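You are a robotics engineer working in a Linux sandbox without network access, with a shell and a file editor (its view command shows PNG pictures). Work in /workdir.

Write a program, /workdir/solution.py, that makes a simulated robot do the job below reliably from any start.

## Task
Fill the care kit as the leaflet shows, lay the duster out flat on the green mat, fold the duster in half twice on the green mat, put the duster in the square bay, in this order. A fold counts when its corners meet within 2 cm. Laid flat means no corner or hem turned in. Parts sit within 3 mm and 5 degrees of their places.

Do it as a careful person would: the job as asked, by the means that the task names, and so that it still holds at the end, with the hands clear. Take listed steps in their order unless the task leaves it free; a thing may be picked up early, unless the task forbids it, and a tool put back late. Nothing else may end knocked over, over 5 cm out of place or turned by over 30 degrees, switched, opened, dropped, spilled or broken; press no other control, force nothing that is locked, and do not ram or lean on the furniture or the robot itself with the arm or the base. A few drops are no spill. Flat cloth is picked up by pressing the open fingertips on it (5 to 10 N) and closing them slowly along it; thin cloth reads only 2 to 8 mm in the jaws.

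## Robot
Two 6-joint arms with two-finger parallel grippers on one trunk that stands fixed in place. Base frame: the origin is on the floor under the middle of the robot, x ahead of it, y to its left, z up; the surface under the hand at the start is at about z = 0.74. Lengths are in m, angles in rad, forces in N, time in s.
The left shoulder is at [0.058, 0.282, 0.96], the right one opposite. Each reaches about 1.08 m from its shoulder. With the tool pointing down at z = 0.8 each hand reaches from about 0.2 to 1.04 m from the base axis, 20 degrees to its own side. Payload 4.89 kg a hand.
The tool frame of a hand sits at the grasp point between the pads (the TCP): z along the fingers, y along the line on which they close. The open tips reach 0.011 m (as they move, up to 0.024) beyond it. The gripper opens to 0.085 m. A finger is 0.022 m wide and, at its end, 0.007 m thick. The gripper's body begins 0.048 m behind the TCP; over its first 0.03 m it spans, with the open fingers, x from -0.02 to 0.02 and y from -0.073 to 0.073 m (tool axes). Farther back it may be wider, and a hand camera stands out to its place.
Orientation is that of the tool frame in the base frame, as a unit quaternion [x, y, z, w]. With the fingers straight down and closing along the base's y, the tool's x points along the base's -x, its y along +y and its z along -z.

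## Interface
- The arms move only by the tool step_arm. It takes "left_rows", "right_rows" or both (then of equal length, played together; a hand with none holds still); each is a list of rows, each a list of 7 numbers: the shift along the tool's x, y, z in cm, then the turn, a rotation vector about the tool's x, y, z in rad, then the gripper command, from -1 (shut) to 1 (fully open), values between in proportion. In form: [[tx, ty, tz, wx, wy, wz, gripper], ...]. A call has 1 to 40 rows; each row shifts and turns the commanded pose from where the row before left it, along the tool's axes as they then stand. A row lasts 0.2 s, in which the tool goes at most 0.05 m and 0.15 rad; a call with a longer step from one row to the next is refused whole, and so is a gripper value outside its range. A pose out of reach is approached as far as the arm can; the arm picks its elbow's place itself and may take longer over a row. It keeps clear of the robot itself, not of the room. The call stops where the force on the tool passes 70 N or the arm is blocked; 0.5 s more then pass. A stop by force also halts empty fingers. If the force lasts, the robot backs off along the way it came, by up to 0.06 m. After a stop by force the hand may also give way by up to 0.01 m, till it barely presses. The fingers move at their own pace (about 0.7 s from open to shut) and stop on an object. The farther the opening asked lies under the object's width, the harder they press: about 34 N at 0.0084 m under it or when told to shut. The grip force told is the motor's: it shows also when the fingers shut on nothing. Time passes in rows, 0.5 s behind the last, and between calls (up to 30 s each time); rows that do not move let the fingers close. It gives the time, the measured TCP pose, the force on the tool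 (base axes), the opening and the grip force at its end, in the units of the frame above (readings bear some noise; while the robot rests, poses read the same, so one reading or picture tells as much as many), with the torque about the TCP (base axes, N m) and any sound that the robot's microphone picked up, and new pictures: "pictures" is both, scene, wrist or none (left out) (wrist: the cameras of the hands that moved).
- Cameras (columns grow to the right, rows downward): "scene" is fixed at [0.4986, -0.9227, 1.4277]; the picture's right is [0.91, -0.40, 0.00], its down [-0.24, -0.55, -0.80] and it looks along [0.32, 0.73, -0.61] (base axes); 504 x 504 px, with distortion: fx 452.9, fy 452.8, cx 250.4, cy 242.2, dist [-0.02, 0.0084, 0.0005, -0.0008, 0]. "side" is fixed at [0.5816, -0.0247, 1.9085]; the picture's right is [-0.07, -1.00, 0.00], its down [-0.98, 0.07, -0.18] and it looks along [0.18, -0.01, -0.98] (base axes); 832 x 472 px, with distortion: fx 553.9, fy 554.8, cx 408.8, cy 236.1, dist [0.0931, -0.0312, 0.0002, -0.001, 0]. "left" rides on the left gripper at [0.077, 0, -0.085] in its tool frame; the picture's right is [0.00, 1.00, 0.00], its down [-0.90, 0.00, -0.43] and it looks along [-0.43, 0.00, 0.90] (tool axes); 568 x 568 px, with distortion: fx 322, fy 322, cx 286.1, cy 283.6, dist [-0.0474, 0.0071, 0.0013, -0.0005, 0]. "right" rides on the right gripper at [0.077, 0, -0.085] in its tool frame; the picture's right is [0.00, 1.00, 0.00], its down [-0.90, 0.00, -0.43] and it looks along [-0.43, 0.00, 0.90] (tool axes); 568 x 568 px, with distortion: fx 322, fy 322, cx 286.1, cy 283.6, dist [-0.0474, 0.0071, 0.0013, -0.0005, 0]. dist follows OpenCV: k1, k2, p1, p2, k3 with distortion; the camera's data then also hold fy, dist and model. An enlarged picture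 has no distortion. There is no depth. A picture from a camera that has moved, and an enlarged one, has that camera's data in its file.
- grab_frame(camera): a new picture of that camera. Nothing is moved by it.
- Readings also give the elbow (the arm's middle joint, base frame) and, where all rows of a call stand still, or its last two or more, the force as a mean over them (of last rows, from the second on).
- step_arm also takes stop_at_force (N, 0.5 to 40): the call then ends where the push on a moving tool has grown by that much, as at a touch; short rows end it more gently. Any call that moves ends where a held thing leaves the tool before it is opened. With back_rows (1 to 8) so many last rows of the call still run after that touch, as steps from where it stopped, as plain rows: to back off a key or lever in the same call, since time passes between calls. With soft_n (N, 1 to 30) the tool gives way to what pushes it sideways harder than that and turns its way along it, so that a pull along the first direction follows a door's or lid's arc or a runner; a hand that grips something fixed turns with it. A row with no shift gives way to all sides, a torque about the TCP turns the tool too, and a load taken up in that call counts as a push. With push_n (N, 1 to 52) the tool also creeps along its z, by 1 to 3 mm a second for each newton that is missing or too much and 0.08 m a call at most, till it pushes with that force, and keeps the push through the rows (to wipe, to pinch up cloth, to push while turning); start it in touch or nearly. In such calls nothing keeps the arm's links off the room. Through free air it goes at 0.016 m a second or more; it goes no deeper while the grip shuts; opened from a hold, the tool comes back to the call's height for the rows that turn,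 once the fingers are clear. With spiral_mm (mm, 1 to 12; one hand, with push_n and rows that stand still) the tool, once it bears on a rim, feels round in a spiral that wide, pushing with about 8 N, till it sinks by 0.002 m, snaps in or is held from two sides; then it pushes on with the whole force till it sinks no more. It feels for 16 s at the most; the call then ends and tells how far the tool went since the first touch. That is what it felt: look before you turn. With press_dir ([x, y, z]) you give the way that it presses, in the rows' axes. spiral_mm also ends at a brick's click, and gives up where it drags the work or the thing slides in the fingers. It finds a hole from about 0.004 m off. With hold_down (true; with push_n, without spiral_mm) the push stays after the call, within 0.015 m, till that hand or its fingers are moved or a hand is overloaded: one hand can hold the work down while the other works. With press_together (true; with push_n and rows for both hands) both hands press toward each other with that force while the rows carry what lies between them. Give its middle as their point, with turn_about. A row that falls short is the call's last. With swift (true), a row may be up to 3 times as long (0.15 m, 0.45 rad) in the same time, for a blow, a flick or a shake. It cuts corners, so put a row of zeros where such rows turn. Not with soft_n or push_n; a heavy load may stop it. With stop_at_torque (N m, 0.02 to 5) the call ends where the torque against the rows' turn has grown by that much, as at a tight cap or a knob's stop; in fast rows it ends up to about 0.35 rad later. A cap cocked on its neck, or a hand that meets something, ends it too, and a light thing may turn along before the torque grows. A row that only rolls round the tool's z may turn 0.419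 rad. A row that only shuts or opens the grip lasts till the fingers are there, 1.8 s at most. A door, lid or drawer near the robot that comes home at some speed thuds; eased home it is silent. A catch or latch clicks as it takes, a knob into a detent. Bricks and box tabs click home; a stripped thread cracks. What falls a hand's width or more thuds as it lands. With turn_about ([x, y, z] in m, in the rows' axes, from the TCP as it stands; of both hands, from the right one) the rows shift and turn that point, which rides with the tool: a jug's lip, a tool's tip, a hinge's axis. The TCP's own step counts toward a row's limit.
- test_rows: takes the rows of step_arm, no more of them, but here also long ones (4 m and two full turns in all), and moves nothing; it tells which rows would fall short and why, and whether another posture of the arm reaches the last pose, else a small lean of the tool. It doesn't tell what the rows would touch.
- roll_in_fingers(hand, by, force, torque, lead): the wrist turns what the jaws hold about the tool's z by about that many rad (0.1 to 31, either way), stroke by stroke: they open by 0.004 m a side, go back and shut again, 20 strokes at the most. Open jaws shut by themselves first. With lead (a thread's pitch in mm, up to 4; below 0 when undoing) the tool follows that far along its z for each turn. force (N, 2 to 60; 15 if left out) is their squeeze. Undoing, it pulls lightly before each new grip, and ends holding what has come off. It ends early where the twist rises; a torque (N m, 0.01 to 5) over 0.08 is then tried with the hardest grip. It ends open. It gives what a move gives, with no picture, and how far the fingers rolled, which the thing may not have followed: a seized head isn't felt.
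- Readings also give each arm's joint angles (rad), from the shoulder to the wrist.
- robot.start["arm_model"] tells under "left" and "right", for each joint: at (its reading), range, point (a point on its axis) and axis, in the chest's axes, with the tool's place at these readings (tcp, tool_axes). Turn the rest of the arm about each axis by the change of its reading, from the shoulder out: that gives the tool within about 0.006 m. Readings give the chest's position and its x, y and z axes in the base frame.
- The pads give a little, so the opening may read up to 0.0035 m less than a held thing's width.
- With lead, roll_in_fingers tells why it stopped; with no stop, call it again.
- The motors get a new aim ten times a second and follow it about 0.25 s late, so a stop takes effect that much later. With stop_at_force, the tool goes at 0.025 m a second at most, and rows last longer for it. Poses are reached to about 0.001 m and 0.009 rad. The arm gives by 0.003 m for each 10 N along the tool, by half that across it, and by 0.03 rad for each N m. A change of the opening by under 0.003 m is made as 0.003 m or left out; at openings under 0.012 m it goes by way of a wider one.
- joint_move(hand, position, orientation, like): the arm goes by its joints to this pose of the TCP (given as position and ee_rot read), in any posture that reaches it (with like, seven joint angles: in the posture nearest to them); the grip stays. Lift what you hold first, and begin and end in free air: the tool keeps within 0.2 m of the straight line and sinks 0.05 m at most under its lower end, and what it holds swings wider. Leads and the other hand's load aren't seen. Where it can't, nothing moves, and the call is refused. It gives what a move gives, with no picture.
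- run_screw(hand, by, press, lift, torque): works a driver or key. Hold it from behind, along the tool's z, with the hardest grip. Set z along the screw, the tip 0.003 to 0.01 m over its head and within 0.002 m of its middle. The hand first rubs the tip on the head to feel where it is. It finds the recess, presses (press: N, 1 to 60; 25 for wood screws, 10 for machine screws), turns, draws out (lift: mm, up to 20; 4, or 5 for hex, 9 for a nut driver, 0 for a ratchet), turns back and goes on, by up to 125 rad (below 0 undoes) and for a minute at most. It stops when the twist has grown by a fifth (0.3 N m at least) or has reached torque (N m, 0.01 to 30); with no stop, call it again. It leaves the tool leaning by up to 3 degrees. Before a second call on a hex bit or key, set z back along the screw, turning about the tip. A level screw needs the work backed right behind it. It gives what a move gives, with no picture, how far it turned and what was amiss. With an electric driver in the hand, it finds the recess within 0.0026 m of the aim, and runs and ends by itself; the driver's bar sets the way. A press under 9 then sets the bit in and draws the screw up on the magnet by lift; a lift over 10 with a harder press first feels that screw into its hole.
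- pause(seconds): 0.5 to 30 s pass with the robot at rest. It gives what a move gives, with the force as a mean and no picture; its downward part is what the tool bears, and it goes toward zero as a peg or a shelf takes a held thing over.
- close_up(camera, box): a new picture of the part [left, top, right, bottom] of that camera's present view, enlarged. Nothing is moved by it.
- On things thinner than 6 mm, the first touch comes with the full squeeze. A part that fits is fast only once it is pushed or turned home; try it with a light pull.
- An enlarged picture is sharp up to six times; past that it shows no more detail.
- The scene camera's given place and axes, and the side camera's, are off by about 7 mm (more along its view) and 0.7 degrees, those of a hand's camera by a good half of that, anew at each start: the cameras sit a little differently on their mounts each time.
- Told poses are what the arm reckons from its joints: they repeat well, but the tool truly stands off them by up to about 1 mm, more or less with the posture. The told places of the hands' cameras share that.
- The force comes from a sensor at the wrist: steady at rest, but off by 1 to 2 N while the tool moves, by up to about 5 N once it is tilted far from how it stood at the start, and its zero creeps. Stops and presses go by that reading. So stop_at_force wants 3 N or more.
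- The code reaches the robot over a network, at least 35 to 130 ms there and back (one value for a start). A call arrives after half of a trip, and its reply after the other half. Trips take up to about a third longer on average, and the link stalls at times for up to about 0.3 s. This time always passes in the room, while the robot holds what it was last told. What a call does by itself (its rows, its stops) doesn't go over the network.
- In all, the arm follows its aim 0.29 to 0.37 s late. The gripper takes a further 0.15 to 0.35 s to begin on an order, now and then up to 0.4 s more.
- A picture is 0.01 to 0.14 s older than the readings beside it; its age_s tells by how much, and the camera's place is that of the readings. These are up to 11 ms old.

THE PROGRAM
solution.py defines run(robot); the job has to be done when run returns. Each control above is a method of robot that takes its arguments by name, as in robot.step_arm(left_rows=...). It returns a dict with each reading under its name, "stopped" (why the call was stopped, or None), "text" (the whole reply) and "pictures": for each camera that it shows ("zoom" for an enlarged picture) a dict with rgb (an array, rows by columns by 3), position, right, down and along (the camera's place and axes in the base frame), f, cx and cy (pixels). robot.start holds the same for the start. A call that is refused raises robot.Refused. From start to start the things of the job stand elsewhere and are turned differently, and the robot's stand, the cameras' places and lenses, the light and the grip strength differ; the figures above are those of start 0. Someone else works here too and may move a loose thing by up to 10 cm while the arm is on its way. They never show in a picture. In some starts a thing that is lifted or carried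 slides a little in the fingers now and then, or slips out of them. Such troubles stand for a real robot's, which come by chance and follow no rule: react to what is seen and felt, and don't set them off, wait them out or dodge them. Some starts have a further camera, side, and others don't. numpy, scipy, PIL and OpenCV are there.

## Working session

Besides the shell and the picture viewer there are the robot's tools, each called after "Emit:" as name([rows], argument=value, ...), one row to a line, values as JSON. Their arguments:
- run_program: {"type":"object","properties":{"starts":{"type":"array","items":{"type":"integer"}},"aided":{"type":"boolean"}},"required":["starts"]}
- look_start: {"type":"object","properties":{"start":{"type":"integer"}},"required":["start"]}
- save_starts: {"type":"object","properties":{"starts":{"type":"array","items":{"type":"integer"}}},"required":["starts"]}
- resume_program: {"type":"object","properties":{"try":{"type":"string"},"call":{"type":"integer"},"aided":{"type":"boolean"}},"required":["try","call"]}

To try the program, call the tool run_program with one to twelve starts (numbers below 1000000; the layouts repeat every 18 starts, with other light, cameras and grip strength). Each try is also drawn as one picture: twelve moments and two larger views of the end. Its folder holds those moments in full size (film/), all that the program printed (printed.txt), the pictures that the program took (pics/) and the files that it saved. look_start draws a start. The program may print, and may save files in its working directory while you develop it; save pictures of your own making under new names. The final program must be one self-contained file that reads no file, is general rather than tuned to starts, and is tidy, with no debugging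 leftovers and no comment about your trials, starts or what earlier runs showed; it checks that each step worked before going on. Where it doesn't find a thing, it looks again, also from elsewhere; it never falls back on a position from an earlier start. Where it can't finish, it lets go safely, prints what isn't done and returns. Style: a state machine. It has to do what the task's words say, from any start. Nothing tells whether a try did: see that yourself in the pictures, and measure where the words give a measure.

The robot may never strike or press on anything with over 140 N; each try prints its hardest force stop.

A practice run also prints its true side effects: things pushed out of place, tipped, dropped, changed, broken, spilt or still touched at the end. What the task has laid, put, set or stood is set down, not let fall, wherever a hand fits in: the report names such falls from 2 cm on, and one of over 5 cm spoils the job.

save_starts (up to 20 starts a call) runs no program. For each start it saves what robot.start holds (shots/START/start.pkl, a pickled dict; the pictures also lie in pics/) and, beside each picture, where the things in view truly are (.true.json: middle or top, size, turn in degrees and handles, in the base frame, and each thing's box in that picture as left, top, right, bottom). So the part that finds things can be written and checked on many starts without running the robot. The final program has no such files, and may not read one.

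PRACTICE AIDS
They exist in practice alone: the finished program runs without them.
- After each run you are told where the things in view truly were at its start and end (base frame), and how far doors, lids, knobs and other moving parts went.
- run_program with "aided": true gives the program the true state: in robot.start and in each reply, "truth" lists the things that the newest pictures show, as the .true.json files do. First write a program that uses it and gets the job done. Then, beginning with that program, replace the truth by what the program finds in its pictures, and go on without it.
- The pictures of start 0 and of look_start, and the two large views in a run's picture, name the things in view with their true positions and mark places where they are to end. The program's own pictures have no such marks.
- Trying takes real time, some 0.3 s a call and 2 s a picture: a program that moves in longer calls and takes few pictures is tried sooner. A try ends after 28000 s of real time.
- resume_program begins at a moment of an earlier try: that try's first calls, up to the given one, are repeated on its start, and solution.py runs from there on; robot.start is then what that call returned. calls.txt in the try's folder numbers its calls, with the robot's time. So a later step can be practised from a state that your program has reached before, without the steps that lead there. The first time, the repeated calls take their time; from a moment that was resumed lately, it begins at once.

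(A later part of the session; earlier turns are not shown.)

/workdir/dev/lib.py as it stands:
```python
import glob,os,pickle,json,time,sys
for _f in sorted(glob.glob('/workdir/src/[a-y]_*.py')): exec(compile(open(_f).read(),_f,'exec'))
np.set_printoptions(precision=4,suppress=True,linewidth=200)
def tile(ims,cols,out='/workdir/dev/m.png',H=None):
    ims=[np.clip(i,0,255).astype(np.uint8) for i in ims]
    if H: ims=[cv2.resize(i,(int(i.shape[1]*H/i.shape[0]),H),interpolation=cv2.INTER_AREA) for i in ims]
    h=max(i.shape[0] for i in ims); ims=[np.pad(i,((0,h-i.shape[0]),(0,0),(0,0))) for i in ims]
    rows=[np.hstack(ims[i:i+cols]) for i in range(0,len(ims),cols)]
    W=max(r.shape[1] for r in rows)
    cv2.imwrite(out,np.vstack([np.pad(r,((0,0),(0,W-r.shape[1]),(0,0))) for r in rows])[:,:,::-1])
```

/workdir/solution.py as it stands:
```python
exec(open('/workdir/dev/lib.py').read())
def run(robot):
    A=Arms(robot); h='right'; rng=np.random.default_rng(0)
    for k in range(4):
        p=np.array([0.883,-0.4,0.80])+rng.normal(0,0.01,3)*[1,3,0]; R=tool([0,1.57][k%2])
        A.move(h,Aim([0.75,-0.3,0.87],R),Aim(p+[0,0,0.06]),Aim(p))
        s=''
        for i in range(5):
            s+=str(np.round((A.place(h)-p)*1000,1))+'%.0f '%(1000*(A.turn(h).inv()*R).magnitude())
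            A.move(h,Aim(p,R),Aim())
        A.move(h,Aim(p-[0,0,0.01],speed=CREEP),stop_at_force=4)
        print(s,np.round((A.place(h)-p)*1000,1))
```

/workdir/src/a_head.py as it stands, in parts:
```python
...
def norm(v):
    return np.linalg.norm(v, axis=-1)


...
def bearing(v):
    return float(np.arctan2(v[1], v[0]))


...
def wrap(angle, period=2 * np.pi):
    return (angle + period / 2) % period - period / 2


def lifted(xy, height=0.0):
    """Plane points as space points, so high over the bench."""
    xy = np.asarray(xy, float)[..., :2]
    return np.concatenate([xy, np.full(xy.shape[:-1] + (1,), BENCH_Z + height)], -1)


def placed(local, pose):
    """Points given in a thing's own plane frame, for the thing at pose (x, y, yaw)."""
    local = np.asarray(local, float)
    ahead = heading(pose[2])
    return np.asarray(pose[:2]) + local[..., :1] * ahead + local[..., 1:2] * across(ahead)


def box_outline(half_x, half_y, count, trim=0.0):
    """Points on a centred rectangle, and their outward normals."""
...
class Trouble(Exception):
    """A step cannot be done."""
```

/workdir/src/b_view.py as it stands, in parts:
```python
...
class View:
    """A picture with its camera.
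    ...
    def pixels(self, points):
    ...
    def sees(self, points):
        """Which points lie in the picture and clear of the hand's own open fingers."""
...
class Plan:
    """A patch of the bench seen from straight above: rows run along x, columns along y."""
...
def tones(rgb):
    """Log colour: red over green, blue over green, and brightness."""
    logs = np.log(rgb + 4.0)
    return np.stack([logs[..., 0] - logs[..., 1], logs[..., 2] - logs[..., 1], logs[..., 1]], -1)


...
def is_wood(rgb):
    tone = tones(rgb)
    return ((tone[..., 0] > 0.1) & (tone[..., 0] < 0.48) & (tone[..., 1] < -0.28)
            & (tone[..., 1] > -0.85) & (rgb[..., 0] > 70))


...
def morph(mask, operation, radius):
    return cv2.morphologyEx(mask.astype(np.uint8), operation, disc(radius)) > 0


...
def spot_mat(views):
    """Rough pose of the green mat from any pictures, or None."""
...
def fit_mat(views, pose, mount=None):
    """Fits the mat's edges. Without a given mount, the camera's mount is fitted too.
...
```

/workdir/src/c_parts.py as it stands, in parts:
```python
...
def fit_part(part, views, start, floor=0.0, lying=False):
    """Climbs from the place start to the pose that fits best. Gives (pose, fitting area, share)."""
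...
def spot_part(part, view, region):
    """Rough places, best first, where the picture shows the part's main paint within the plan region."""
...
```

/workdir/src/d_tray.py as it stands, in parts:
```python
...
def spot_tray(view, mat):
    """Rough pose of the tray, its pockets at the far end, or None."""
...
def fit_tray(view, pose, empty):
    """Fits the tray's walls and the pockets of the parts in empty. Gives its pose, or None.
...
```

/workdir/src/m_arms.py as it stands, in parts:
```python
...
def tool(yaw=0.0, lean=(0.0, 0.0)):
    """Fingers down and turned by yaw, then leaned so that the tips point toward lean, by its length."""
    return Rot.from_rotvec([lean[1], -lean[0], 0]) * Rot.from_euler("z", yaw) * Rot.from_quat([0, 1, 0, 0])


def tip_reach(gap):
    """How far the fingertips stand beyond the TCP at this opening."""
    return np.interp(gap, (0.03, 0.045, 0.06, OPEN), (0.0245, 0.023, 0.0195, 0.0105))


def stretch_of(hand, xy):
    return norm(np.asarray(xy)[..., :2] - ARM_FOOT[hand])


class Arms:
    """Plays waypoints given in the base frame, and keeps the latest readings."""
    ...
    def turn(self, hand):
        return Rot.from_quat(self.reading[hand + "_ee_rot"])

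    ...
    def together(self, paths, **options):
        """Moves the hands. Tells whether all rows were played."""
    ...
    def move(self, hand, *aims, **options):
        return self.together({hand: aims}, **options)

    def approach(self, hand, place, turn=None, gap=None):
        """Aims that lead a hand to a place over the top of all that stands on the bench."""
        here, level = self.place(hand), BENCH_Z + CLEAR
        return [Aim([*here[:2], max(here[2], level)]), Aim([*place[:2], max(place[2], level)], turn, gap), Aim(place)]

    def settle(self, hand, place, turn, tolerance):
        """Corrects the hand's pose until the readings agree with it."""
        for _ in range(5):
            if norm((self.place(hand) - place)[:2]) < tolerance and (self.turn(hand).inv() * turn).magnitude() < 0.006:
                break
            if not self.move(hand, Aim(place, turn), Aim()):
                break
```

Emit:
run_program(starts=[0,18], aided=true)

```text
start 0: the program ran to its end; ended at 43 s after 28 calls; force stops 0; side effects: none; picture: runs/013_start0/film.png
truly, at the start (base frame, m): wax tin middle [0.717, 0.124, 0.753], turned -7.0 degrees; horsehair brush middle [0.655, 0.313, 0.756], turned 100.0 degrees; balm bottle middle [0.783, 0.352, 0.779], turned 119.0 degrees; edge slicker middle [0.623, 0.407, 0.771], turned -7.0 degrees; duster middle [0.932, 0.204, 0.762], its own corners [[0.94, 0.323, 0.745], [0.909, 0.206, 0.741], [1.024, 0.117, 0.741], [0.875, 0.274, 0.76]], 20% lying open; green mat top [0.79, -0.11, 0.74], turned -90.0 degrees; square bay top [0.738, -0.42, 0.745], turned -90.0 degrees; care kit tray middle [0.78, -0.42, 0.751], turned -90.0 degrees
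truly, at the end (base frame, m): wax tin middle [0.717, 0.124, 0.753], turned -7.0 degrees; horsehair brush middle [0.655, 0.313, 0.756], turned 100.0 degrees; balm bottle middle [0.783, 0.352, 0.779], turned 119.0 degrees; edge slicker middle [0.623, 0.407, 0.771], turned -7.0 degrees; duster middle [0.932, 0.204, 0.762], its own corners [[0.94, 0.323, 0.745], [0.909, 0.206, 0.741], [1.024, 0.117, 0.741], [0.875, 0.274, 0.76]], 20% lying open; green mat top [0.79, -0.11, 0.74], turned -90.0 degrees; square bay top [0.738, -0.42, 0.745], turned -90.0 degrees; care kit tray middle [0.78, -0.42, 0.751], turned -90.0 degrees; care kit leaflet middle [1.089, -0.482, 0.873], turned -103.0 degrees; door lever middle [0.389, 0.672, 1.021], turned to -0.0 degrees (shut 0.0, open 40.0)
truly, parts that move: door lever turns from 0 (shut) to 40 (open) degrees: -0 at the start, -0 to -0 on the way, -0 at the end
[-0.5 -0.4  0.7]3 [ 0.   0.6 -0.6]2 [ 0.5 -0.8 -0.5]2 [-0.5 -0.   0.3]6 [-0.5 -0.   0.4]6  [-0.5  0.1 -9. ]
[-0.2 -0.  -0.4]2 [-0.3  0.2 -0.5]2 [ 0.9 -0.2  0.4]7 [-0.2  0.3 -0.6]2 [-0.2  0.3  0.4]2  [ -0.1   0.5 -10.3]
[-0.6 -0.1  0.2]7 [ 0.6 -0.5  0.3]7 [ 0.2  1.  -0.5]10 [-0.5  0.1  0.2]9 [ 0.4 -0.2  0.5]7  [ -0.5   0.2 -10. ]
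[-0.7 -0.1  0.5]6 [ 0.7  0.5 -0.5]5 [-0.1 -0.5  0.5]10 [-0.  -0.3 -0.5]5 [0.3 0.5 0.5]5  [-0.   0.4 -9.7]

start 18: the program ran to its end; ended at 44 s after 28 calls; force stops 0; side effects: none; picture: runs/013_start18/film.png
truly, at the start (base frame, m): wax tin middle [0.717, 0.124, 0.753], turned -7.0 degrees; horsehair brush middle [0.655, 0.313, 0.756], turned 100.0 degrees; balm bottle middle [0.783, 0.352, 0.779], turned 119.0 degrees; edge slicker middle [0.623, 0.407, 0.771], turned -7.0 degrees; duster middle [0.932, 0.204, 0.762], its own corners [[0.94, 0.323, 0.745], [0.909, 0.206, 0.741], [1.024, 0.117, 0.741], [0.875, 0.274, 0.76]], 20% lying open; green mat top [0.79, -0.11, 0.74], turned -90.0 degrees; square bay top [0.738, -0.42, 0.745], turned -90.0 degrees; care kit tray middle [0.78, -0.42, 0.751], turned -90.0 degrees
truly, at the end (base frame, m): wax tin middle [0.717, 0.124, 0.753], turned -7.0 degrees; horsehair brush middle [0.655, 0.313, 0.756], turned 100.0 degrees; balm bottle middle [0.783, 0.352, 0.779], turned 119.0 degrees; edge slicker middle [0.623, 0.407, 0.771], turned -7.0 degrees; duster middle [0.932, 0.204, 0.762], its own corners [[0.94, 0.323, 0.745], [0.909, 0.206, 0.741], [1.024, 0.117, 0.741], [0.875, 0.274, 0.76]], 20% lying open; green mat top [0.79, -0.11, 0.74], turned -90.0 degrees; square bay top [0.738, -0.42, 0.745], turned -90.0 degrees; care kit tray middle [0.78, -0.42, 0.751], turned -90.0 degrees; care kit leaflet middle [1.089, -0.482, 0.873], turned -103.0 degrees
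[ 0.3 -0.5 -0.4]2 [ 0.2  0.4 -0.1]0 [-0.7 -0.7  0.8]0 [ 0.1  0.4 -0.1]0 [ 0.1  0.4 -0.1]0  [  0.2   0.3 -10.2]
[-0.1  0.2  0.5]4 [-0.   0.2  0.5]4 [-0.1  0.2 -0.6]6 [ 0.2 -0.8 -0.5]2 [-0.2  0.1  0.3]2  [-0.   0.2 -9.5]
[ 0.2 -0.  -0.2]3 [-0.  -0.  -0.4]3 [-0.  -0.  -0.5]3 [ 0.1 -0.1  0.8]10 [-0.  -0.1 -0.2]3  [ -0.   -0.2 -10. ]
[ 0.1 -0.2  0.5]6 [-0.1  0.5 -0.9]4 [ 0.1 -0.3  0.3]8 [ 0.2 -0.   0.2]4 [ 0.1 -0.   0.2]4  [  0.1  -0.1 -10.3]
```

```bash
cd /workdir; cat > src/n_station.py <<'EOF'


# ---------------------------------------------------------------- looking round the bench

class Station:
    """The hands with their cameras, and the place of the mat that all else is reckoned from."""

    def __init__(self, robot):
        self.robot = robot
        self.arms = Arms(robot)
        self.mount = dict.fromkeys(HANDS)
        self.bench = dict.fromkeys(HANDS)
        self.mat = None

    def on_mat(self, ahead, left):
        return placed((ahead, left), self.mat)

    def snap(self, hand):
        picture = self.robot.grab_frame(camera=hand)["pictures"][hand]
        return View(picture, mount=self.mount[hand], bench=self.bench[hand])

    def look(self, hand, xy, height, yaw=0.0):
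        """A picture from the open hand held so high over xy, or as near to that as it reaches."""
        out = np.asarray(xy, float) - ARM_FOOT[hand]
        out *= min(1.0, np.interp(height, (0.13, 0.33, 0.41), (0.89, 0.835, 0.785)) / norm(out))
        place = lifted(ARM_FOOT[hand] + out, height)
        self.make_room(hand, place)
        self.arms.move(hand, *self.arms.approach(hand, place, tool(yaw), OPEN), Aim())
        return self.snap(hand)

    def rest_place(self, hand):
        side = 0.0 if self.mat is None else self.mat[1]
        return np.array([0.62, side + 0.40 * SIDE[hand], BENCH_Z + 0.24])

    def rest(self, *hands):
        self.arms.together({h: self.arms.approach(h, self.rest_place(h), tool()) for h in hands})

    def make_room(self, hand, place):
        """Takes the other hand out of the way of a hand that is to go to place."""
        other = HANDS[hand == "left"]
        if (place[1] - self.arms.place(other)[1]) * SIDE[hand] < 0.33:
            self.rest(other)

    def find_mat(self):
        pictures = self.robot.start["pictures"]
        views = [View(picture, on_hand=name in HANDS) for name, picture in pictures.items()]
        for hand, side in (("right", -0.15), ("left", 0.15), ("right", -0.45), ("left", 0.45)):
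            self.mat = spot_mat(views)
            if self.mat is not None:
                return
            views.append(self.look(hand, (0.7, side), 0.3))
        raise Trouble("the green mat is not to be seen")

    def calibrate(self, hand):
        """Finds how the hand's camera sits, from three views of the mat's edges."""
        side, views = SIDE[hand], []
        for shift in (0.0, 0.04):
            for ahead, left, height, yaw in ((-0.04, 0.06, 0.30, 0.0), (-0.05, 0.10, 0.26, -1.57),
                                             (-0.09, 0.14, 0.15, 0.7)):
                views.append(self.look(hand, self.on_mat(ahead - shift, side * left), height + shift, side * yaw))
            fit = fit_mat(views, self.mat)
            if fit is not None:
                self.mat, self.mount[hand] = fit
                rgb = np.concatenate([view.rgb for view in views])
                self.bench[hand] = np.median(tones(rgb[is_wood(rgb)]), 0)
                return
        raise Trouble("the %s camera does not show the edges of the mat" % hand)
EOF
cat > src/p_kit.py <<'EOF'


# ---------------------------------------------------------------- filling the kit

Sighting = namedtuple("Sighting", "pose floor lying")
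PLAY = 0.022
SKIM = 0.015


def is_yellow(view):
    return (view.tone @ BLUE < -0.3) & (np.abs(view.tone @ RED) < 0.17)


class Kit:
    """The states that put the four parts into their pockets, in the order of the leaflet."""

    def __init__(self, station, then):
        self.station, self.arms, self.then = station, station.arms, then
        self.waiting = list(PARTS)
        self.seen = {}
        self.heap = np.zeros((0, 2))
        self.tray = None
        self.tries = Counter()

    @property
    def part(self):
        return self.waiting[0]

    # ---- states

    def find_part(self):
        """Finds the next part and decides what it needs."""
        if not self.waiting:
            return self.check_kit
        self.tries[self.part] += 1
        if self.tries[self.part] > 12:
            raise Trouble("the %s cannot be brought into its pocket" % self.part.name)
        if self.tray is None:
            self.measure_tray()
        for hand, view in self.search():
            for xy in self.candidates(self.part, view):
                sighting = self.inspect(self.part, xy, view)
                if sighting is not None:
                    self.seen[self.part] = sighting
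                    if sighting.lying:
                        return self.stand_part_up
                    return self.insert_part if self.is_staged(sighting) else self.stage_part
        raise Trouble("the %s is not to be seen" % self.part.name)

    def stage_part(self):
        """Brings the part to a free spot on the mat, where the right hand can take it squarely."""
        pose, floor, _ = self.seen[self.part]
        hand = self.hand_for(pose)
        yaw, width = self.freest_grasp(pose, floor)
        if self.grasp(hand, pose, floor, yaw, width):
            self.bring_to_stage(hand, floor, pose[2] - yaw)
        return self.find_part

    def insert_part(self):
        """Centres the part between the right hand's fingers, carries it over and seats it."""
        part, pose = self.part, self.seen[self.part].pose
        self.measure_tray(part)
        pocket = placed(part.pocket, self.tray)
        final = self.tray[2] + np.pi / 2 * part.round
        yaw = final if part.round else wrap(pose[2], np.pi)
        if not self.grasp("right", pose, 0.0, yaw - np.copysign(np.pi / 2, yaw), part.length):
            return self.find_part
        self.let_go("right", part.length, part.height - part.tips + 0.008)
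        if not self.grasp("right", self.arms.place("right"), 0.0, yaw, part.width, look=False):
            return self.find_part
        rest = self.arms.place("right")[2]
        if not self.carry("right", 0.0, pocket, tool(final)):
            return self.find_part
        if self.tray_is_still(self.station.snap("right")) and self.seat(pocket, tool(final), rest + TRAY_FLOOR):
            self.let_go("right", part.width - PLAY + 0.008)
            return self.check_part
        self.bring_to_stage("right", self.arms.place("right")[2] - rest, 0.0)
        return self.find_part

    def check_part(self):
        if self.is_seated(self.part, self.view_pockets()):
            self.seen.pop(self.waiting.pop(0))
        else:
            self.seen[self.part] = Sighting(np.append(placed(self.part.pocket, self.tray), 0.0), TRAY_FLOOR, False)
        return self.find_part

    def check_kit(self):
        view = self.view_pockets()
        self.waiting = [part for part in PARTS if not self.is_seated(part, view)]
        return self.find_part if self.waiting else self.then

    def stand_part_up(self):
        raise Trouble("the %s has fallen over" % self.part.name)

    # ---- looking

    def search(self):
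        """Pictures in which the part may be: first where it was last, then all over the bench."""
        last = self.seen.get(self.part)
        if last is not None and self.tries[self.part] > 1:
            hand = self.hand_for(last.pose)
            yield hand, self.station.look(hand, last.pose[:2] - (0.03, 0.0), 0.22)
        for hand, ahead, left, height, yaw in (
                ("left", -0.09, 0.33, 0.30, 0.0), ("right", -0.06, -0.15, 0.30, 0.0),
                ("left", -0.02, 0.45, 0.26, 1.2), ("left", -0.02, 0.2, 0.26, -1.2),
                ("right", -0.04, -0.45, 0.28, 0.0), ("right", 0.03, -0.1, 0.28, 1.2)):
            view = self.station.look(hand, self.station.on_mat(ahead, left), height, yaw)
            self.note_obstacles(view)
            yield hand, view

    def bench_plan(self):
        return Plan(self.station.on_mat(0.02, 0.0), 0.25, 0.75, 0.004)

    def candidates(self, part, view):
        """Places where the view may show the part, best first."""
        fits = [max((fit_part(part, [view], xy, lying=lying) for lying in (False, part.height > 0.04)),
                    key=lambda fit: fit[2]) for xy in spot_part(part, view, self.bench_plan())]
        return [pose for pose, area, share in sorted(fits, key=lambda fit: -fit[2]) if share > 0.45 and area > 100]

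    def note_obstacles(self, view):
        for part in self.waiting[1:]:
            for pose in self.candidates(part, view)[:1]:
                self.seen[part] = Sighting(pose, 0.0, False)
        plan = Plan(self.station.on_mat(0.05, 0.25), 0.27, 0.5, 0.01)
        points = lifted(plan.xy, 0.02)
        yellow = view.at(view.pixels(points), is_yellow(view).astype(np.float32)) * view.sees(points) > 0.5
        self.heap = np.vstack([self.heap[~view.sees(lifted(self.heap, 0.02))],
                               plan.xy[morph(yellow, cv2.MORPH_OPEN, 1)]])

    def inspect(self, part, pose, wide_view):
        """Looks at a place from close by. Gives how the part stands or lies there, or None."""
        hand = self.hand_for(pose)
        views = [self.station.look(hand, pose[:2] + (0.03, 0.0), CLEAR), wide_view]
        floors = (TRAY_FLOOR, INSERT_HEIGHT, TRAY_HEIGHT + 0.004) if self.over_tray(pose[:2], 0.01) else (0.0,)
        fits = [(*fit_part(part, views, pose[:2], floor, lying), floor, lying)
                for floor in floors for lying in {False, part.height > 0.04}]
        pose, _, share, floor, lying = max(fits, key=lambda fit: fit[1] * (2 - 1 / (fit[2] + 1e-6)))
        return Sighting(pose, floor, lying) if share > 0.55 else None

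    def measure_tray(self, part=None):
        """Finds the tray; exactly so round the part's pocket."""
        station = self.station
        for attempt in range(4):
            if self.tray is None or attempt:
                view = station.look("right", station.on_mat(-0.02 - 0.04 * (attempt // 2), -0.31), 0.25)
                rough = spot_tray(view, station.mat)
                self.tray = None if rough is None else fit_tray(view, rough, self.waiting)
            if self.tray is not None and part is not None:
                view = station.look("right", placed(part.pocket, self.tray), CLEAR, np.pi / 2 * (attempt % 2))
                self.tray = fit_tray(view, self.tray, self.waiting)
            if self.tray is not None:
                return
        raise Trouble("the tray is not to be seen")

    def tray_is_still(self, view):
        pose = fit_tray(view, self.tray, [])
        return pose is not None and norm(placed(self.part.pocket, pose) - placed(self.part.pocket, self.tray)) < 0.004

    def view_pockets(self):
        for _ in range(2):
            view = self.station.look("right", placed((0.055, 0.0), self.tray), CLEAR + 0.01, self.tray[2])
            pose = fit_tray(view, self.tray, self.waiting[1:])
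            if pose is not None:
                self.tray = pose
                break
            self.tray = None
            self.measure_tray()
        return view

    def is_seated(self, part, view):
        pocket = placed(part.pocket, self.tray)
        pose, _, share = fit_part(part, [view], pocket, TRAY_FLOOR)
        return share > 0.5 and norm(pose[:2] - pocket) < 0.004

    # ---- planning

    def hand_for(self, pose):
        return "right" if stretch_of("right", pose) < 0.87 or pose[1] < self.station.mat[1] - 0.1 else "left"

    def over_tray(self, xy, margin):
        local = placed(np.asarray(xy) - self.tray[:2], (0, 0, -self.tray[2]))
        return (np.abs(local) < TRAY_HALF + margin).all(-1)

    def obstacles(self):
        """All but the part in work, as upright cylinders: rows of x, y, radius, height."""
        rows = [(*xy, 0.008, 0.04) for xy in self.heap]
        rim = placed(box_outline(*TRAY_HALF, 16)[0], self.tray)
        rows += [(*xy, 0.002, TRAY_HEIGHT) for xy in rim]
        for part in PARTS:
            if part not in self.waiting:
                pose, floor = np.append(placed(part.pocket, self.tray), self.tray[2]), TRAY_FLOOR
            elif part is not self.part and part in self.seen:
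                pose, floor, _ = self.seen[part]
            else:
                continue
            for along in np.linspace(-0.5, 0.5, 4) * (part.length - part.width):
                rows.append((*placed((along, 0.0), pose), part.width / 2, floor + part.height))
        return np.array(rows)

    def room_at(self, xy):
        things = self.obstacles()
        return np.min(norm(things[:, :2] - xy[:2]) - things[:, 2])

    def is_staged(self, sighting):
        return sighting.floor == 0 and stretch_of("right", sighting.pose) < 0.87 and self.room_at(sighting.pose) > 0.08

    def hand_room(self, xy, yaw, gap, tips, things):
        """For each obstacle, how far it stays from a hand with its tips so high at the places xy."""
        rise = things[:, 3] - tips
        span = np.interp(rise, (0.0, 0.03, 0.045, 0.06), (gap / 2 + 0.009, gap / 2 + 0.012, gap / 2 + 0.03, 0.072))
        half = np.column_stack([np.interp(rise, (0.03, 0.06), (0.012, 0.02)), span])
        local = placed(things[:, :2] - np.asarray(xy)[..., None, :2], (0, 0, -yaw))
        return np.where(rise > -0.003, norm(np.maximum(np.abs(local) - half, 0)) - things[:, 2], 1.0)

    def freest_grasp(self, pose, floor):
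        """The hand's yaw that leaves most room to the neighbours, and the width held at that yaw."""
        part, things = self.part, self.obstacles()
        if part.round:
            choices = [(yaw, part.width, 0.004 * abs(yaw)) for yaw in np.radians(np.arange(-90, 91, 15))]
        else:
            choices = [(wrap(pose[2], np.pi), part.width, 0.0), (wrap(pose[2] + np.pi / 2, np.pi), part.length, 0.02)]
        return max(choices, key=lambda c: min(
            0.025, self.hand_room(pose, c[0], min(c[1] + PLAY, OPEN), floor + part.tips, things).min()) - c[2])[:2]

    def way(self, start, goal, yaws):
        """A short, low way for the held part: its places, and how high its foot must be at each."""
        part, things = self.part, self.obstacles()
        best = None
        for bend in np.vstack([[(start + goal) / 2], Plan((start + goal) / 2, 0.2, 0.2, 0.04).xy.reshape(-1, 2)]):
            if not -0.17 < bend[0] - self.station.mat[0] < 0.12:
                continue
            way = np.vstack([np.linspace(start, bend, 13)[:-1], np.linspace(bend, goal, 13)])
            room = norm(things[:, :2] - way[:, None]) - things[:, 2] - part.length / 2
            for yaw in yaws:
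                room = np.minimum(room, self.hand_room(way, yaw, part.width, part.tips + SKIM, things))
            tight = room < np.minimum(0.015, np.minimum(room[0], room[-1]) - 0.003).clip(0.003)
            heights = ndimage.maximum_filter1d(np.max(tight * things[:, 3], 1), 3) + SKIM
            cost = np.sum(norm(np.diff(way, axis=0)) * (1 + 60 * heights[1:]))
            if best is None or cost < best[0]:
                best = cost, way, heights
        return best[1:]

    # ---- handling

    def grasp(self, hand, pose, floor, yaw, width, look=True):
        """Takes hold of the part from above. Tells whether the fingers hold it."""
        part, arms, gap = self.part, self.arms, min(width + PLAY, OPEN)
        place = lifted(pose, floor + part.tips + tip_reach(width))
        above = place + (part.height - part.tips + 0.008) * UP
        if look:
            self.station.make_room(hand, place)
            arms.move(hand, *arms.approach(hand, above, tool(yaw), gap), Aim())
            now, _, share = fit_part(part, [self.station.snap(hand)], pose[:2], floor)
            if share < 0.45 or norm(now[:2] - pose[:2]) > 0.005:
                return False
        else:
            arms.move(hand, Aim(above, tool(yaw), gap))
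        if arms.move(hand, Aim(place, speed=CREEP), stop_at_force=4):
            arms.move(hand, Aim(gap=width - 0.01))
            if abs(arms.width(hand) - width) < 0.004:
                return True
        self.let_go(hand, width)
        return False

    def let_go(self, hand, width, rise=None):
        here = self.arms.place(hand)
        rise = BENCH_Z + CLEAR - here[2] if rise is None else rise
        self.arms.move(hand, Aim(gap=min(width + PLAY, OPEN)), Aim(), Aim(here + max(rise, 0) * UP, speed=CARRY))

    def carry(self, hand, floor, goal, turn=None):
        """Carries the held part, whose foot is floor high now, until it hangs low over goal."""
        arms = self.arms
        start, width = arms.place(hand), arms.width(hand)
        self.station.make_room(hand, goal)
        turns = [arms.turn(hand)] + [turn] * (turn is not None)
        way, heights = self.way(start[:2], goal, [bearing(-t.apply((1, 0, 0))) for t in turns])
        heights[0] = max(heights[0], floor + SKIM * (floor <= TRAY_FLOOR))
        heights = np.maximum(heights, self.over_tray(way, 0.0) * (TRAY_HEIGHT + 0.01))
        places = np.column_stack([way, start[2] - floor + heights])
        keep = [0] + [i for i in range(1, len(way) - 1) if norm(places[i - 1] + places[i + 1] - 2 * places[i]) > 1e-6]
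        aims = [Aim(place, turn if i else None, speed=CARRY) for i, place in enumerate(places[keep + [-1]])]
        if arms.move(hand, *aims) and abs(arms.width(hand) - width) < 0.003:
            self.foot = heights[-1]
            return True
        self.lost(hand, width)
        return False

    def lost(self, hand, width):
        """The part has left the fingers: they open and rise, and it will be sought below them."""
        self.seen[self.part] = Sighting(np.append(self.arms.place(hand)[:2], 0.0), 0.0, False)
        self.let_go(hand, width)

    def bring_to_stage(self, hand, floor, yaw_in_hand):
        """Sets the held part down on a free spot of the mat that both hands reach."""
        arms, mat = self.arms, self.station.mat
        spots = [placed((ahead, left - 0.3 * mat[1]), mat) for ahead in (-0.09, -0.04) for left in (-0.03, 0.02, -0.08)]
        spot = max(spots, key=lambda xy: min(self.room_at(xy), 0.11))
        width = arms.width(hand)
        if self.carry(hand, floor, spot):
            arms.move(hand, Aim(arms.place(hand) - (self.foot + 0.01) * UP, speed=CREEP), stop_at_force=3)
            self.lost(hand, width)

    def seat(self, pocket, turn, level):
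        """Lowers the held part into its pocket; level is the TCP's height with the part home."""
        arms, width = self.arms, self.arms.width("right")

        def home():
            return arms.place("right")[2] < level + 0.002 and abs(arms.width("right") - width) < 0.003

        mouth = np.append(pocket, level + INSERT_HEIGHT - TRAY_FLOOR + 0.004)
        arms.move("right", Aim(mouth, turn, speed=CREEP), stop_at_force=3)
        arms.settle("right", np.append(pocket, arms.place("right")[2]), turn, 0.0004)
        arms.move("right", Aim(arms.place("right") - 0.02 * UP, speed=CREEP / 2), stop_at_force=4)
        if not home():
            arms.move("right", Aim(rows=8), push_n=8)
        if not home():
            arms.move("right", Aim(rows=3), push_n=8, spiral_mm=4)
        return home()
EOF
cat > src/y_run.py <<'EOF'


# ---------------------------------------------------------------- the state machine

def run(robot):
    station = Station(robot)
    kit = Kit(station, None)

    def prepare():
        station.find_mat()
        for hand in HANDS:
            station.calibrate(hand)
        return kit.find_part

    state = prepare
    try:
        while state is not None:
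            state = state()
    except (Trouble, robot.Refused) as trouble:
        print("Not done:", trouble)
    station.rest(*HANDS)
EOF
cat > dev/devrun.py <<'EOF'
import sys, inspect, functools, traceback
exec(open('/workdir/dev/lib.py').read())
T0=time.time(); LOG=open('log.txt','w')
def log(*a): print(*a,file=LOG,flush=True)
def short(x):
    if isinstance(x,View): return 'V'
    if isinstance(x,Part): return x.name
    if isinstance(x,Rot): return 'R'
    if isinstance(x,np.ndarray): return str(np.round(x,4).tolist()) if x.size<9 else 'A%s'%(x.shape,)
    if isinstance(x,(float,np.floating)): return '%.4g'%x
    if isinstance(x,dict): return '{'+','.join('%s:%s'%(k,short(v)) for k,v in x.items())+'}'
    if isinstance(x,(list,tuple)): return '('+','.join(map(short,x[:8]))+')'
    if inspect.ismethod(x): return x.__name__
    return str(x)[:40]
TRUTH={}
class Proxy:
    def __init__(s,r): s.r=r; s.start=r.start; s.Refused=r.Refused; s.n=0; s.note(r.start)
    def note(s,r):
        for t in r.get('truth') or []: TRUTH[t['name'].split()[-1]]=t
    def __getattr__(s,name):
        def call(**k):
            r=getattr(s.r,name)(**k); s.n+=1; s.note(r)
            who='<'.join(f.function for f in inspect.stack(0)[1:6] if f.function not in('together','move','call','wrapped','run','<module>','_run_code','_run_module_as_main'))
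            if name=='step_arm':
                hs=[h for h in HANDS if h+'_rows' in k]
                log('   #%d t=%.0f/%.0f'%(s.n,r['clock'],time.time()-T0),who,{a:b for a,b in k.items() if 'rows' not in a} or '',*['%s%s F%s w%.1f'%(h[0],np.round(r[h+'_position'],4).tolist(),r[h+'_wrist_force'],1000*r[h+'_gripper_width']) for h in hs],('STOP '+r['stopped'][:90]) if r['stopped'] else '')
            elif name=='grab_frame':
                tr={t['name'].split()[-1]:t for t in r.get('truth') or []}
                log('   #%d pic'%s.n,k['camera'],*['%s%s%s'%(n,t['centre'],' TILT%s'%t['tilt'] if t.get('tilt') else '') for n,t in tr.items() if n in WATCH and 'centre' in t],*([tr['duster']['own_corners'],tr['duster']['lies_open'],tr['duster']['top_z']] if 'duster' in tr and 'cloth' in WATCH else []))
            return r
        return call
WATCH={'tin','brush','bottle','slicker','tray'}
def trace(cls,*names):
    for n in names:
        def mk(f,n):
            @functools.wraps(f)
            def wrapped(*a,**k):
                r=f(*a,**k); log(n+short(a[1:] if cls else a),'->',short(r)); return r
            return wrapped
        if cls: setattr(cls,n,mk(getattr(cls,n),n))
        else: globals()[n]=mk(globals()[n],n)
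trace(Kit,'find_part','stage_part','insert_part','check_part','check_kit','stand_part_up','inspect','is_seated','tray_is_still','grasp','seat','carry')
trace(None,'fit_tray','fit_mat')
_run=run
def run(robot):
    _run(Proxy(robot))
EOF
echo "exec(open('/workdir/dev/devrun.py').read())" > solution.py; python -c "exec(open('/workdir/dev/lib.py').read())"
```

```text
(no output)
```

Emit:
run_program(starts=[0,72,90,3,8,17], aided=true)

```text
start 0: the program ran to its end; ended at 403 s after 211 calls; force stops 0; side effects: none; picture: runs/014_start0/film.png
truly, at the start (base frame, m): wax tin middle [0.717, 0.124, 0.753], turned -7.0 degrees; horsehair brush middle [0.655, 0.313, 0.756], turned 100.0 degrees; balm bottle middle [0.783, 0.352, 0.779], turned 119.0 degrees; edge slicker middle [0.623, 0.407, 0.771], turned -7.0 degrees; duster middle [0.932, 0.204, 0.762], its own corners [[0.94, 0.323, 0.745], [0.909, 0.206, 0.741], [1.024, 0.117, 0.741], [0.875, 0.274, 0.76]], 20% lying open; green mat top [0.79, -0.11, 0.74], turned -90.0 degrees; square bay top [0.738, -0.42, 0.745], turned -90.0 degrees; care kit tray middle [0.78, -0.42, 0.751], turned -90.0 degrees
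truly, at the end (base frame, m): wax tin middle [0.717, 0.124, 0.753], turned -7.0 degrees; horsehair brush middle [0.701, -0.108, 0.756], turned 90.0 degrees; balm bottle middle [0.783, 0.352, 0.779], turned 119.0 degrees; edge slicker middle [0.623, 0.407, 0.771], turned -7.0 degrees; duster middle [0.932, 0.204, 0.762], its own corners [[0.94, 0.323, 0.745], [0.909, 0.206, 0.741], [1.024, 0.117, 0.741], [0.875, 0.274, 0.76]], 20% lying open; green mat top [0.79, -0.11, 0.74], turned -90.0 degrees; square bay top [0.738, -0.42, 0.745], turned -90.0 degrees; care kit tray middle [0.78, -0.42, 0.751], turned -90.0 degrees; door lever middle [0.389, 0.672, 1.021], turned to -0.0 degrees (shut 0.0, open 40.0)
truly, parts that move: door lever turns from 0 (shut) to 40 (open) degrees: -0 at the start, -0 to -0 on the way, -0 at the end
Not done: the brush cannot be brought into its pocket

start 72: the program ran to its end; ended at 403 s after 206 calls; force stops 0; side effects: none; picture: runs/014_start72/film.png
truly, at the start (base frame, m): wax tin middle [0.717, 0.124, 0.753], turned -7.0 degrees; horsehair brush middle [0.655, 0.313, 0.756], turned 100.0 degrees; balm bottle middle [0.783, 0.352, 0.779], turned 119.0 degrees; edge slicker middle [0.623, 0.407, 0.771], turned -7.0 degrees; duster middle [0.932, 0.204, 0.762], its own corners [[0.94, 0.323, 0.745], [0.909, 0.206, 0.741], [1.024, 0.117, 0.741], [0.875, 0.274, 0.76]], 20% lying open; green mat top [0.79, -0.11, 0.74], turned -90.0 degrees; square bay top [0.738, -0.42, 0.745], turned -90.0 degrees; care kit tray middle [0.78, -0.42, 0.751], turned -90.0 degrees
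truly, at the end (base frame, m): wax tin middle [0.717, 0.124, 0.753], turned -7.0 degrees; horsehair brush middle [0.7, -0.107, 0.756], turned 90.0 degrees; balm bottle middle [0.783, 0.352, 0.779], turned 119.0 degrees; edge slicker middle [0.623, 0.407, 0.771], turned -7.0 degrees; duster middle [0.932, 0.204, 0.762], its own corners [[0.94, 0.323, 0.745], [0.909, 0.206, 0.741], [1.024, 0.117, 0.741], [0.875, 0.274, 0.76]], 20% lying open; green mat top [0.79, -0.11, 0.74], turned -90.0 degrees; square bay top [0.738, -0.42, 0.745], turned -90.0 degrees; care kit tray middle [0.78, -0.42, 0.751], turned -90.0 degrees; door lever middle [0.389, 0.672, 1.021], turned to -0.0 degrees (shut 0.0, open 40.0)
truly, parts that move: door lever turns from 0 (shut) to 40 (open) degrees: -0 at the start, -0 to -0 on the way, -0 at the end
Not done: the brush cannot be brought into its pocket

start 90: the program ran to its end; ended at 241 s after 137 calls; force stops 0; side effects: none; picture: runs/014_start90/film.png
truly, at the start (base frame, m): wax tin middle [0.717, 0.124, 0.753], turned -7.0 degrees; horsehair brush middle [0.655, 0.313, 0.756], turned 100.0 degrees; balm bottle middle [0.783, 0.352, 0.779], turned 119.0 degrees; edge slicker middle [0.623, 0.407, 0.771], turned -7.0 degrees; duster middle [0.932, 0.204, 0.762], its own corners [[0.94, 0.323, 0.745], [0.909, 0.206, 0.741], [1.024, 0.117, 0.741], [0.875, 0.274, 0.76]], 20% lying open; green mat top [0.79, -0.11, 0.74], turned -90.0 degrees; square bay top [0.738, -0.42, 0.745], turned -90.0 degrees; care kit tray middle [0.78, -0.42, 0.751], turned -90.0 degrees
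truly, at the end (base frame, m): wax tin middle [0.717, 0.124, 0.753], turned -7.0 degrees; horsehair brush middle [0.715, -0.125, 0.756], turned 90.0 degrees; balm bottle middle [0.783, 0.352, 0.779], turned 119.0 degrees; edge slicker middle [0.623, 0.407, 0.771], turned -7.0 degrees; duster middle [0.932, 0.204, 0.762], its own corners [[0.94, 0.323, 0.745], [0.909, 0.206, 0.741], [1.024, 0.117, 0.741], [0.875, 0.274, 0.76]], 20% lying open; green mat top [0.79, -0.11, 0.74], turned -90.0 degrees; square bay top [0.738, -0.42, 0.745], turned -90.0 degrees; care kit tray middle [0.78, -0.42, 0.751], turned -90.0 degrees
Not done: the brush cannot be brought into its pocket

start 3: the program ran to its end; ended at 337 s after 181 calls; force stops 0; side effects: none; picture: runs/014_start3/film.png
truly, at the start (base frame, m): wax tin middle [0.725, 0.244, 0.753], turned -62.0 degrees; horsehair brush middle [0.645, 0.254, 0.756], turned 6.0 degrees; balm bottle middle [0.671, 0.442, 0.779], turned -17.0 degrees; edge slicker middle [0.757, 0.354, 0.771], turned 117.0 degrees; duster middle [0.907, 0.333, 0.762], its own corners [[0.869, 0.446, 0.741], [0.887, 0.329, 0.741], [0.985, 0.302, 0.742], [0.839, 0.326, 0.741]], 18% lying open; green mat top [0.79, 0.04, 0.74], turned -90.0 degrees; square bay top [0.738, -0.27, 0.745], turned -90.0 degrees; care kit tray middle [0.78, -0.27, 0.751], turned -90.0 degrees
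truly, at the end (base frame, m): wax tin middle [0.725, 0.244, 0.753], turned -62.0 degrees; horsehair brush middle [0.7, -0.001, 0.756], turned 90.0 degrees; balm bottle middle [0.671, 0.442, 0.779], turned -17.0 degrees; edge slicker middle [0.757, 0.354, 0.771], turned 117.0 degrees; duster middle [0.907, 0.333, 0.762], its own corners [[0.869, 0.446, 0.741], [0.887, 0.329, 0.741], [0.985, 0.302, 0.742], [0.839, 0.326, 0.741]], 18% lying open; green mat top [0.79, 0.04, 0.74], turned -90.0 degrees; square bay top [0.738, -0.27, 0.745], turned -90.0 degrees; care kit tray middle [0.78, -0.27, 0.751], turned -90.0 degrees; door lever middle [0.389, 0.822, 1.021], turned to -0.0 degrees (shut 0.0, open 40.0)
truly, parts that move: door lever turns from 0 (shut) to 40 (open) degrees: -0 at the start, -0 to -0 on the way, -0 at the end
Not done: the brush cannot be brought into its pocket

start 8: the program ran to its end; ended at 467 s after 226 calls; force stops 0; side effects: none; picture: runs/014_start8/film.png
truly, at the start (base frame, m): wax tin middle [0.599, 0.109, 0.753], turned -32.0 degrees; horsehair brush middle [0.726, 0.311, 0.756], turned 166.0 degrees; balm bottle middle [0.708, 0.154, 0.779], turned -64.0 degrees; edge slicker middle [0.606, 0.276, 0.771], turned 16.0 degrees; duster middle [0.925, 0.159, 0.758], its own corners [[0.902, 0.267, 0.741], [0.908, 0.163, 0.741], [1.028, 0.046, 0.741], [0.827, 0.156, 0.741]], 31% lying open; green mat top [0.79, -0.11, 0.74], turned -90.0 degrees; square bay top [0.738, -0.42, 0.745], turned -90.0 degrees; care kit tray middle [0.78, -0.42, 0.751], turned -90.0 degrees; door lever middle [0.389, 0.672, 1.021], turned to -0.0 degrees (shut 0.0, open 40.0)
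truly, at the end (base frame, m): wax tin middle [0.599, 0.109, 0.753], turned -32.0 degrees; horsehair brush middle [0.7, -0.108, 0.756], turned 89.0 degrees; balm bottle middle [0.708, 0.154, 0.779], turned -64.0 degrees; edge slicker middle [0.606, 0.276, 0.771], turned 16.0 degrees; duster middle [0.925, 0.159, 0.758], its own corners [[0.902, 0.267, 0.741], [0.908, 0.163, 0.741], [1.028, 0.046, 0.741], [0.827, 0.156, 0.741]], 31% lying open; green mat top [0.79, -0.11, 0.74], turned -90.0 degrees; square bay top [0.738, -0.42, 0.745], turned -90.0 degrees; care kit tray middle [0.78, -0.42, 0.751], turned -90.0 degrees; door lever middle [0.389, 0.672, 1.021], turned to -0.0 degrees (shut 0.0, open 40.0)
truly, parts that move: door lever turns from 0 (shut) to 40 (open) degrees: -0 at the start, -0 to -0 on the way, -0 at the end
Not done: the brush cannot be brought into its pocket

start 17: the program ran to its end; ended at 476 s after 239 calls; force stops 0; side effects: none; picture: runs/014_start17/film.png
truly, at the start (base frame, m): wax tin middle [0.643, 0.333, 0.753], turned -113.0 degrees; horsehair brush middle [0.741, 0.527, 0.756], turned -109.0 degrees; balm bottle middle [0.827, 0.547, 0.779], turned -77.0 degrees; edge slicker middle [0.606, 0.447, 0.771], turned 14.0 degrees; duster middle [0.877, 0.313, 0.76], its own corners [[0.825, 0.404, 0.741], [0.87, 0.322, 0.741], [0.99, 0.241, 0.741], [0.8, 0.305, 0.741]], 24% lying open; green mat top [0.79, 0.09, 0.74], turned -90.0 degrees; square bay top [0.738, -0.22, 0.745], turned -90.0 degrees; care kit tray middle [0.78, -0.22, 0.751], turned -90.0 degrees; door lever middle [0.389, 0.872, 1.021], turned to -0.0 degrees (shut 0.0, open 40.0)
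truly, at the end (base frame, m): wax tin middle [0.643, 0.333, 0.753], turned -113.0 degrees; horsehair brush middle [0.701, 0.033, 0.756], turned -90.0 degrees; balm bottle middle [0.827, 0.547, 0.779], turned -77.0 degrees; edge slicker middle [0.606, 0.447, 0.771], turned 14.0 degrees; duster middle [0.877, 0.313, 0.76], its own corners [[0.825, 0.404, 0.741], [0.87, 0.322, 0.741], [0.99, 0.241, 0.741], [0.8, 0.305, 0.741]], 24% lying open; green mat top [0.79, 0.09, 0.74], turned -90.0 degrees; square bay top [0.738, -0.22, 0.745], turned -90.0 degrees; care kit tray middle [0.78, -0.22, 0.751], turned -90.0 degrees
truly, parts that move: door lever turns from 0 (shut) to 40 (open) degrees: -0 at the start, -0 to -0 on the way, -0 at the end
Not done: the brush cannot be brought into its pocket
```

```bash
cd /workdir; grep -v 'look<' runs/014_start0/log.txt | sed -e 's/tin\[[^]]*\] //; s/bottle\[[^]]*\]//; s/slicker\[[^]]*\]//' | cut -c1-200 | head -75; for s in 72 90 3 8 17; do echo == $s; grep 'tray_is\|left the\|^seat' runs/014_start$s/log.txt | cut -c1-170| head -4; grep -c 'grasp(.*False' runs/014_start$s/log.txt; done
```

```text
   #3 pic left brush[0.655, 0.313, 0.756]   tray[0.78, -0.42, 0.751]
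   #5 pic left brush[0.655, 0.313, 0.756]   tray[0.78, -0.42, 0.751]
   #7 pic left brush[0.655, 0.313, 0.756]   tray[0.78, -0.42, 0.751]
fit_mat((V,V,V),[0.795, -0.105, 0.0]) -> ([0.7889, -0.111, -0.0058],[0.0028, -0.0, 0.0003, -0.0019, 0.0035, 0.009])
   #10 pic right brush[0.655, 0.313, 0.756]   tray[0.78, -0.42, 0.751]
   #12 pic right brush[0.655, 0.313, 0.756]   tray[0.78, -0.42, 0.751]
   #14 pic right brush[0.655, 0.313, 0.756]   tray[0.78, -0.42, 0.751]
fit_mat((V,V,V),[0.7889, -0.111, -0.0058]) -> ([0.7907, -0.1108, -0.0006],[-0.0023, 0.0025, -0.0046, 0.0013, 0.0004, -0.0001])
   #16 pic right brush[0.655, 0.313, 0.756]   tray[0.78, -0.42, 0.751]
fit_tray(V,[0.7845, -0.4198, -0.0704],(brush,tin,slicker,bottle)) -> [0.7797, -0.4208, 0.0006]
   #18 pic left brush[0.655, 0.313, 0.756]   tray[0.78, -0.42, 0.751]
   #20 pic left brush[0.655, 0.313, 0.756]   tray[0.78, -0.42, 0.751]
inspect(brush,[0.6549, 0.3114, 3.325],V) -> ([0.6547, 0.3129, 3.3125],0,False)
find_part() -> stage_part
   #21 t=38/56 grasp<stage_part  l[0.6545, 0.3133, 0.8051] F[-0.5, -0.2, 1.6] w54.4 
   #22 pic left brush[0.655, 0.313, 0.756]   tray[0.78, -0.42, 0.751]
   #23 t=40/61 grasp<stage_part {'stop_at_force': 4} l[0.6547, 0.3132, 0.7801] F[0.5, -0.8, 0.6] w54.4 
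   #24 t=42/63 grasp<stage_part  l[0.6546, 0.3132, 0.7802] F[0.2, -0.5, 0.7] w32.0 
grasp(left,[0.6547, 0.3129, 3.3125],0,0.1709,0.032) -> True
   #25 t=44/67 rest<make_room<carry  r[0.6196, -0.5106, 0.98] F[0.7, 0.3, -0.4] w85.2 
   #26 t=50/81 carry<bring_to_stage  l[0.701, -0.1058, 0.7922] F[-0.3, 0.1, -0.4] w32.0 
carry(left,0,[0.7007, -0.1075]) -> True
   #27 t=52/85 bring_to_stage<stage_part {'stop_at_force': 3} l[0.7018, -0.1062, 0.7801] F[-0.3, 0.0, 2.3] w32.0 STOP stopped in row 6 (left hand): the force on the tool changed by as much as was aske
   #28 t=54/89 let_go<lost<bring_to_stage  l[0.7018, -0.1063, 0.8749] F[-0.6, -0.1, 0.2] w54.0 
stage_part() -> find_part
   #31 pic right brush[0.702, -0.106, 0.756]   tray[0.78, -0.42, 0.751]
   #33 pic right brush[0.702, -0.106, 0.756]   tray[0.78, -0.42, 0.751]
inspect(brush,[0.7047, -0.1061, 3.275],V) -> ([0.7027, -0.1065, 3.3062],0,False)
find_part() -> insert_part
   #35 pic right brush[0.702, -0.106, 0.756]   tray[0.78, -0.42, 0.751]
fit_tray(V,[0.7797, -0.4208, 0.0006],(brush,tin,slicker,bottle)) -> [0.7802, -0.4205, -0.0001]
   #36 t=70/116 grasp<insert_part  r[0.7039, -0.1051, 0.794] F[0.2, -0.7, 0.8] w85.2 
   #37 pic right brush[0.702, -0.106, 0.756]   tray[0.78, -0.42, 0.751]
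   #38 t=72/120 grasp<insert_part {'stop_at_force': 4} r[0.7034, -0.1068, 0.7697] F[0.0, 0.2, 0.1] w85.2 
   #39 t=73/122 grasp<insert_part  r[0.7033, -0.1067, 0.77] F[0.4, 0.0, 0.4] w76.0 
grasp(right,[0.7027, -0.1065, 3.3062],0,-1.406,0.076) -> True
   #40 t=75/126 let_go<insert_part  r[0.7029, -0.1069, 0.7932] F[0.3, -0.7, -0.4] w84.8 
   #41 t=78/130 grasp<insert_part  r[0.703, -0.1071, 0.8049] F[-0.4, -0.6, -0.6] w54.0 
   #42 t=80/132 grasp<insert_part {'stop_at_force': 4} r[0.7031, -0.107, 0.7804] F[0.0, -0.5, 0.0] w54.0 
   #43 t=82/135 grasp<insert_part  r[0.7031, -0.107, 0.7805] F[0.0, -0.5, 0.2] w32.0 
grasp(right,[0.7029, -0.1069, 0.7932],0,0.1647,0.032) -> True
   #44 t=87/144 carry<insert_part  r[0.8832, -0.4117, 0.8128] F[0.1, 0.1, -0.2] w32.0 
carry(right,0,[0.8834, -0.4119],R) -> True
   #45 pic right brush[0.884, -0.412, 0.788] TILT1   tray[0.78, -0.42, 0.751]
fit_tray(V,[0.7802, -0.4205, -0.0001],()) -> None
tray_is_still(V) -> False
   #46 t=93/157 carry<bring_to_stage  r[0.7006, -0.107, 0.797] F[0.5, -0.6, -0.6] w32.0 
carry(right,0.0323,[0.7007, -0.1075]) -> True
   #47 t=94/163 bring_to_stage<insert_part {'stop_at_force': 3} r[0.7006, -0.1069, 0.7808] F[0.3, -0.4, 0.8] w32.0 STOP stopped in row 7 (right hand): the force on the tool changed by as much as was a
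   #48 t=97/167 let_go<lost<bring_to_stage  r[0.6999, -0.1068, 0.8753] F[0.0, -0.3, -0.4] w54.0 
insert_part() -> find_part
   #50 pic right brush[0.701, -0.107, 0.756]   tray[0.78, -0.42, 0.751]
   #52 pic right brush[0.701, -0.107, 0.756]   tray[0.78, -0.42, 0.751]
inspect(brush,[0.7036, -0.1077, -0.025],V) -> ([0.7016, -0.1073, 0.0125],0,False)
find_part() -> insert_part
   #54 pic right brush[0.701, -0.107, 0.756]   tray[0.78, -0.42, 0.751]
fit_tray(V,[0.7802, -0.4205, -0.0001],(brush,tin,slicker,bottle)) -> [0.7803, -0.4206, -0.0]
   #55 t=108/186 grasp<insert_part  r[0.7008, -0.1076, 0.7945] F[-0.1, -0.7, 0.3] w84.8 
   #56 pic right brush[0.701, -0.107, 0.756]   tray[0.78, -0.42, 0.751]
   #57 t=110/189 grasp<insert_part {'stop_at_force': 4} r[0.701, -0.1076, 0.7702] F[0.3, -0.5, 0.1] w84.8 
   #58 t=112/191 grasp<insert_part  r[0.701, -0.1076, 0.7706] F[0.5, -0.1, 0.8] w76.4 
grasp(right,[0.7016, -0.1073, 0.0125],0,-1.558,0.076) -> True
   #59 t=114/194 let_go<insert_part  r[0.701, -0.1078, 0.7929] F[0.2, -0.6, -0.6] w84.8 
   #60 t=117/197 grasp<insert_part  r[0.7005, -0.1075, 0.8042] F[0.0, -0.4, -0.6] w54.0 
   #61 t=118/201 grasp<insert_part {'stop_at_force': 4} r[0.7018, -0.1078, 0.7806] F[0.3, -0.7, 0.2] w54.0 
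   #62 t=120/203 grasp<insert_part  r[0.7019, -0.1079, 0.7806] F[0.3, -0.7, 0.7] w32.0 
grasp(right,[0.701, -0.1078, 0.7929],0,0.0125,0.032) -> True
   #63 t=125/214 carry<insert_part  r[0.8846, -0.4111, 0.8126] F[0.1, -0.2, -0.3] w32.0 
carry(right,0,[0.8835, -0.412],R) -> True
   #64 pic right brush[0.883, -0.411, 0.788]   tray[0.78, -0.42, 0.751]
fit_tray(V,[0.7803, -0.4206, -0.0],()) -> None
tray_is_still(V) -> False
   #65 t=131/226 carry<bring_to_stage  r[0.7005, -0.1075, 0.7957] F[0.1, -0.7, -0.5] w32.0 
carry(right,0.032,[0.7007, -0.1075]) -> True
   #66 t=133/230 bring_to_stage<insert_part {'stop_at_force': 3} r[0.7009, -0.1077, 0.781] F[0.2, -0.4, 0.5] w32.0 STOP stopped in row 6 (right hand): the force on the tool changed by as much as was a
== 72
tray_is_still(V) -> False
tray_is_still(V) -> False
tray_is_still(V) -> False
tray_is_still(V) -> False
3
== 90
tray_is_still(V) -> False
   #135 t=235/395 carry<insert_part  r[0.7504, -0.167, 0.7962] F[0.1, -0.4, 0.1] w22.1 STOP stopped in row 6 (right hand): the held thing left the tool; the commanded pos
9
== 3
tray_is_still(V) -> False
tray_is_still(V) -> False
   #106 t=196/351 carry<insert_part  r[0.7432, -0.0699, 0.7956] F[0.2, 0.2, 0.6] w22.1 STOP stopped in row 6 (right hand): the held thing left the tool; the commanded pos
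tray_is_still(V) -> False
5
== 8
tray_is_still(V) -> False
tray_is_still(V) -> False
tray_is_still(V) -> False
tray_is_still(V) -> False
1
== 17
tray_is_still(V) -> False
tray_is_still(V) -> False
tray_is_still(V) -> False
tray_is_still(V) -> False
0
```

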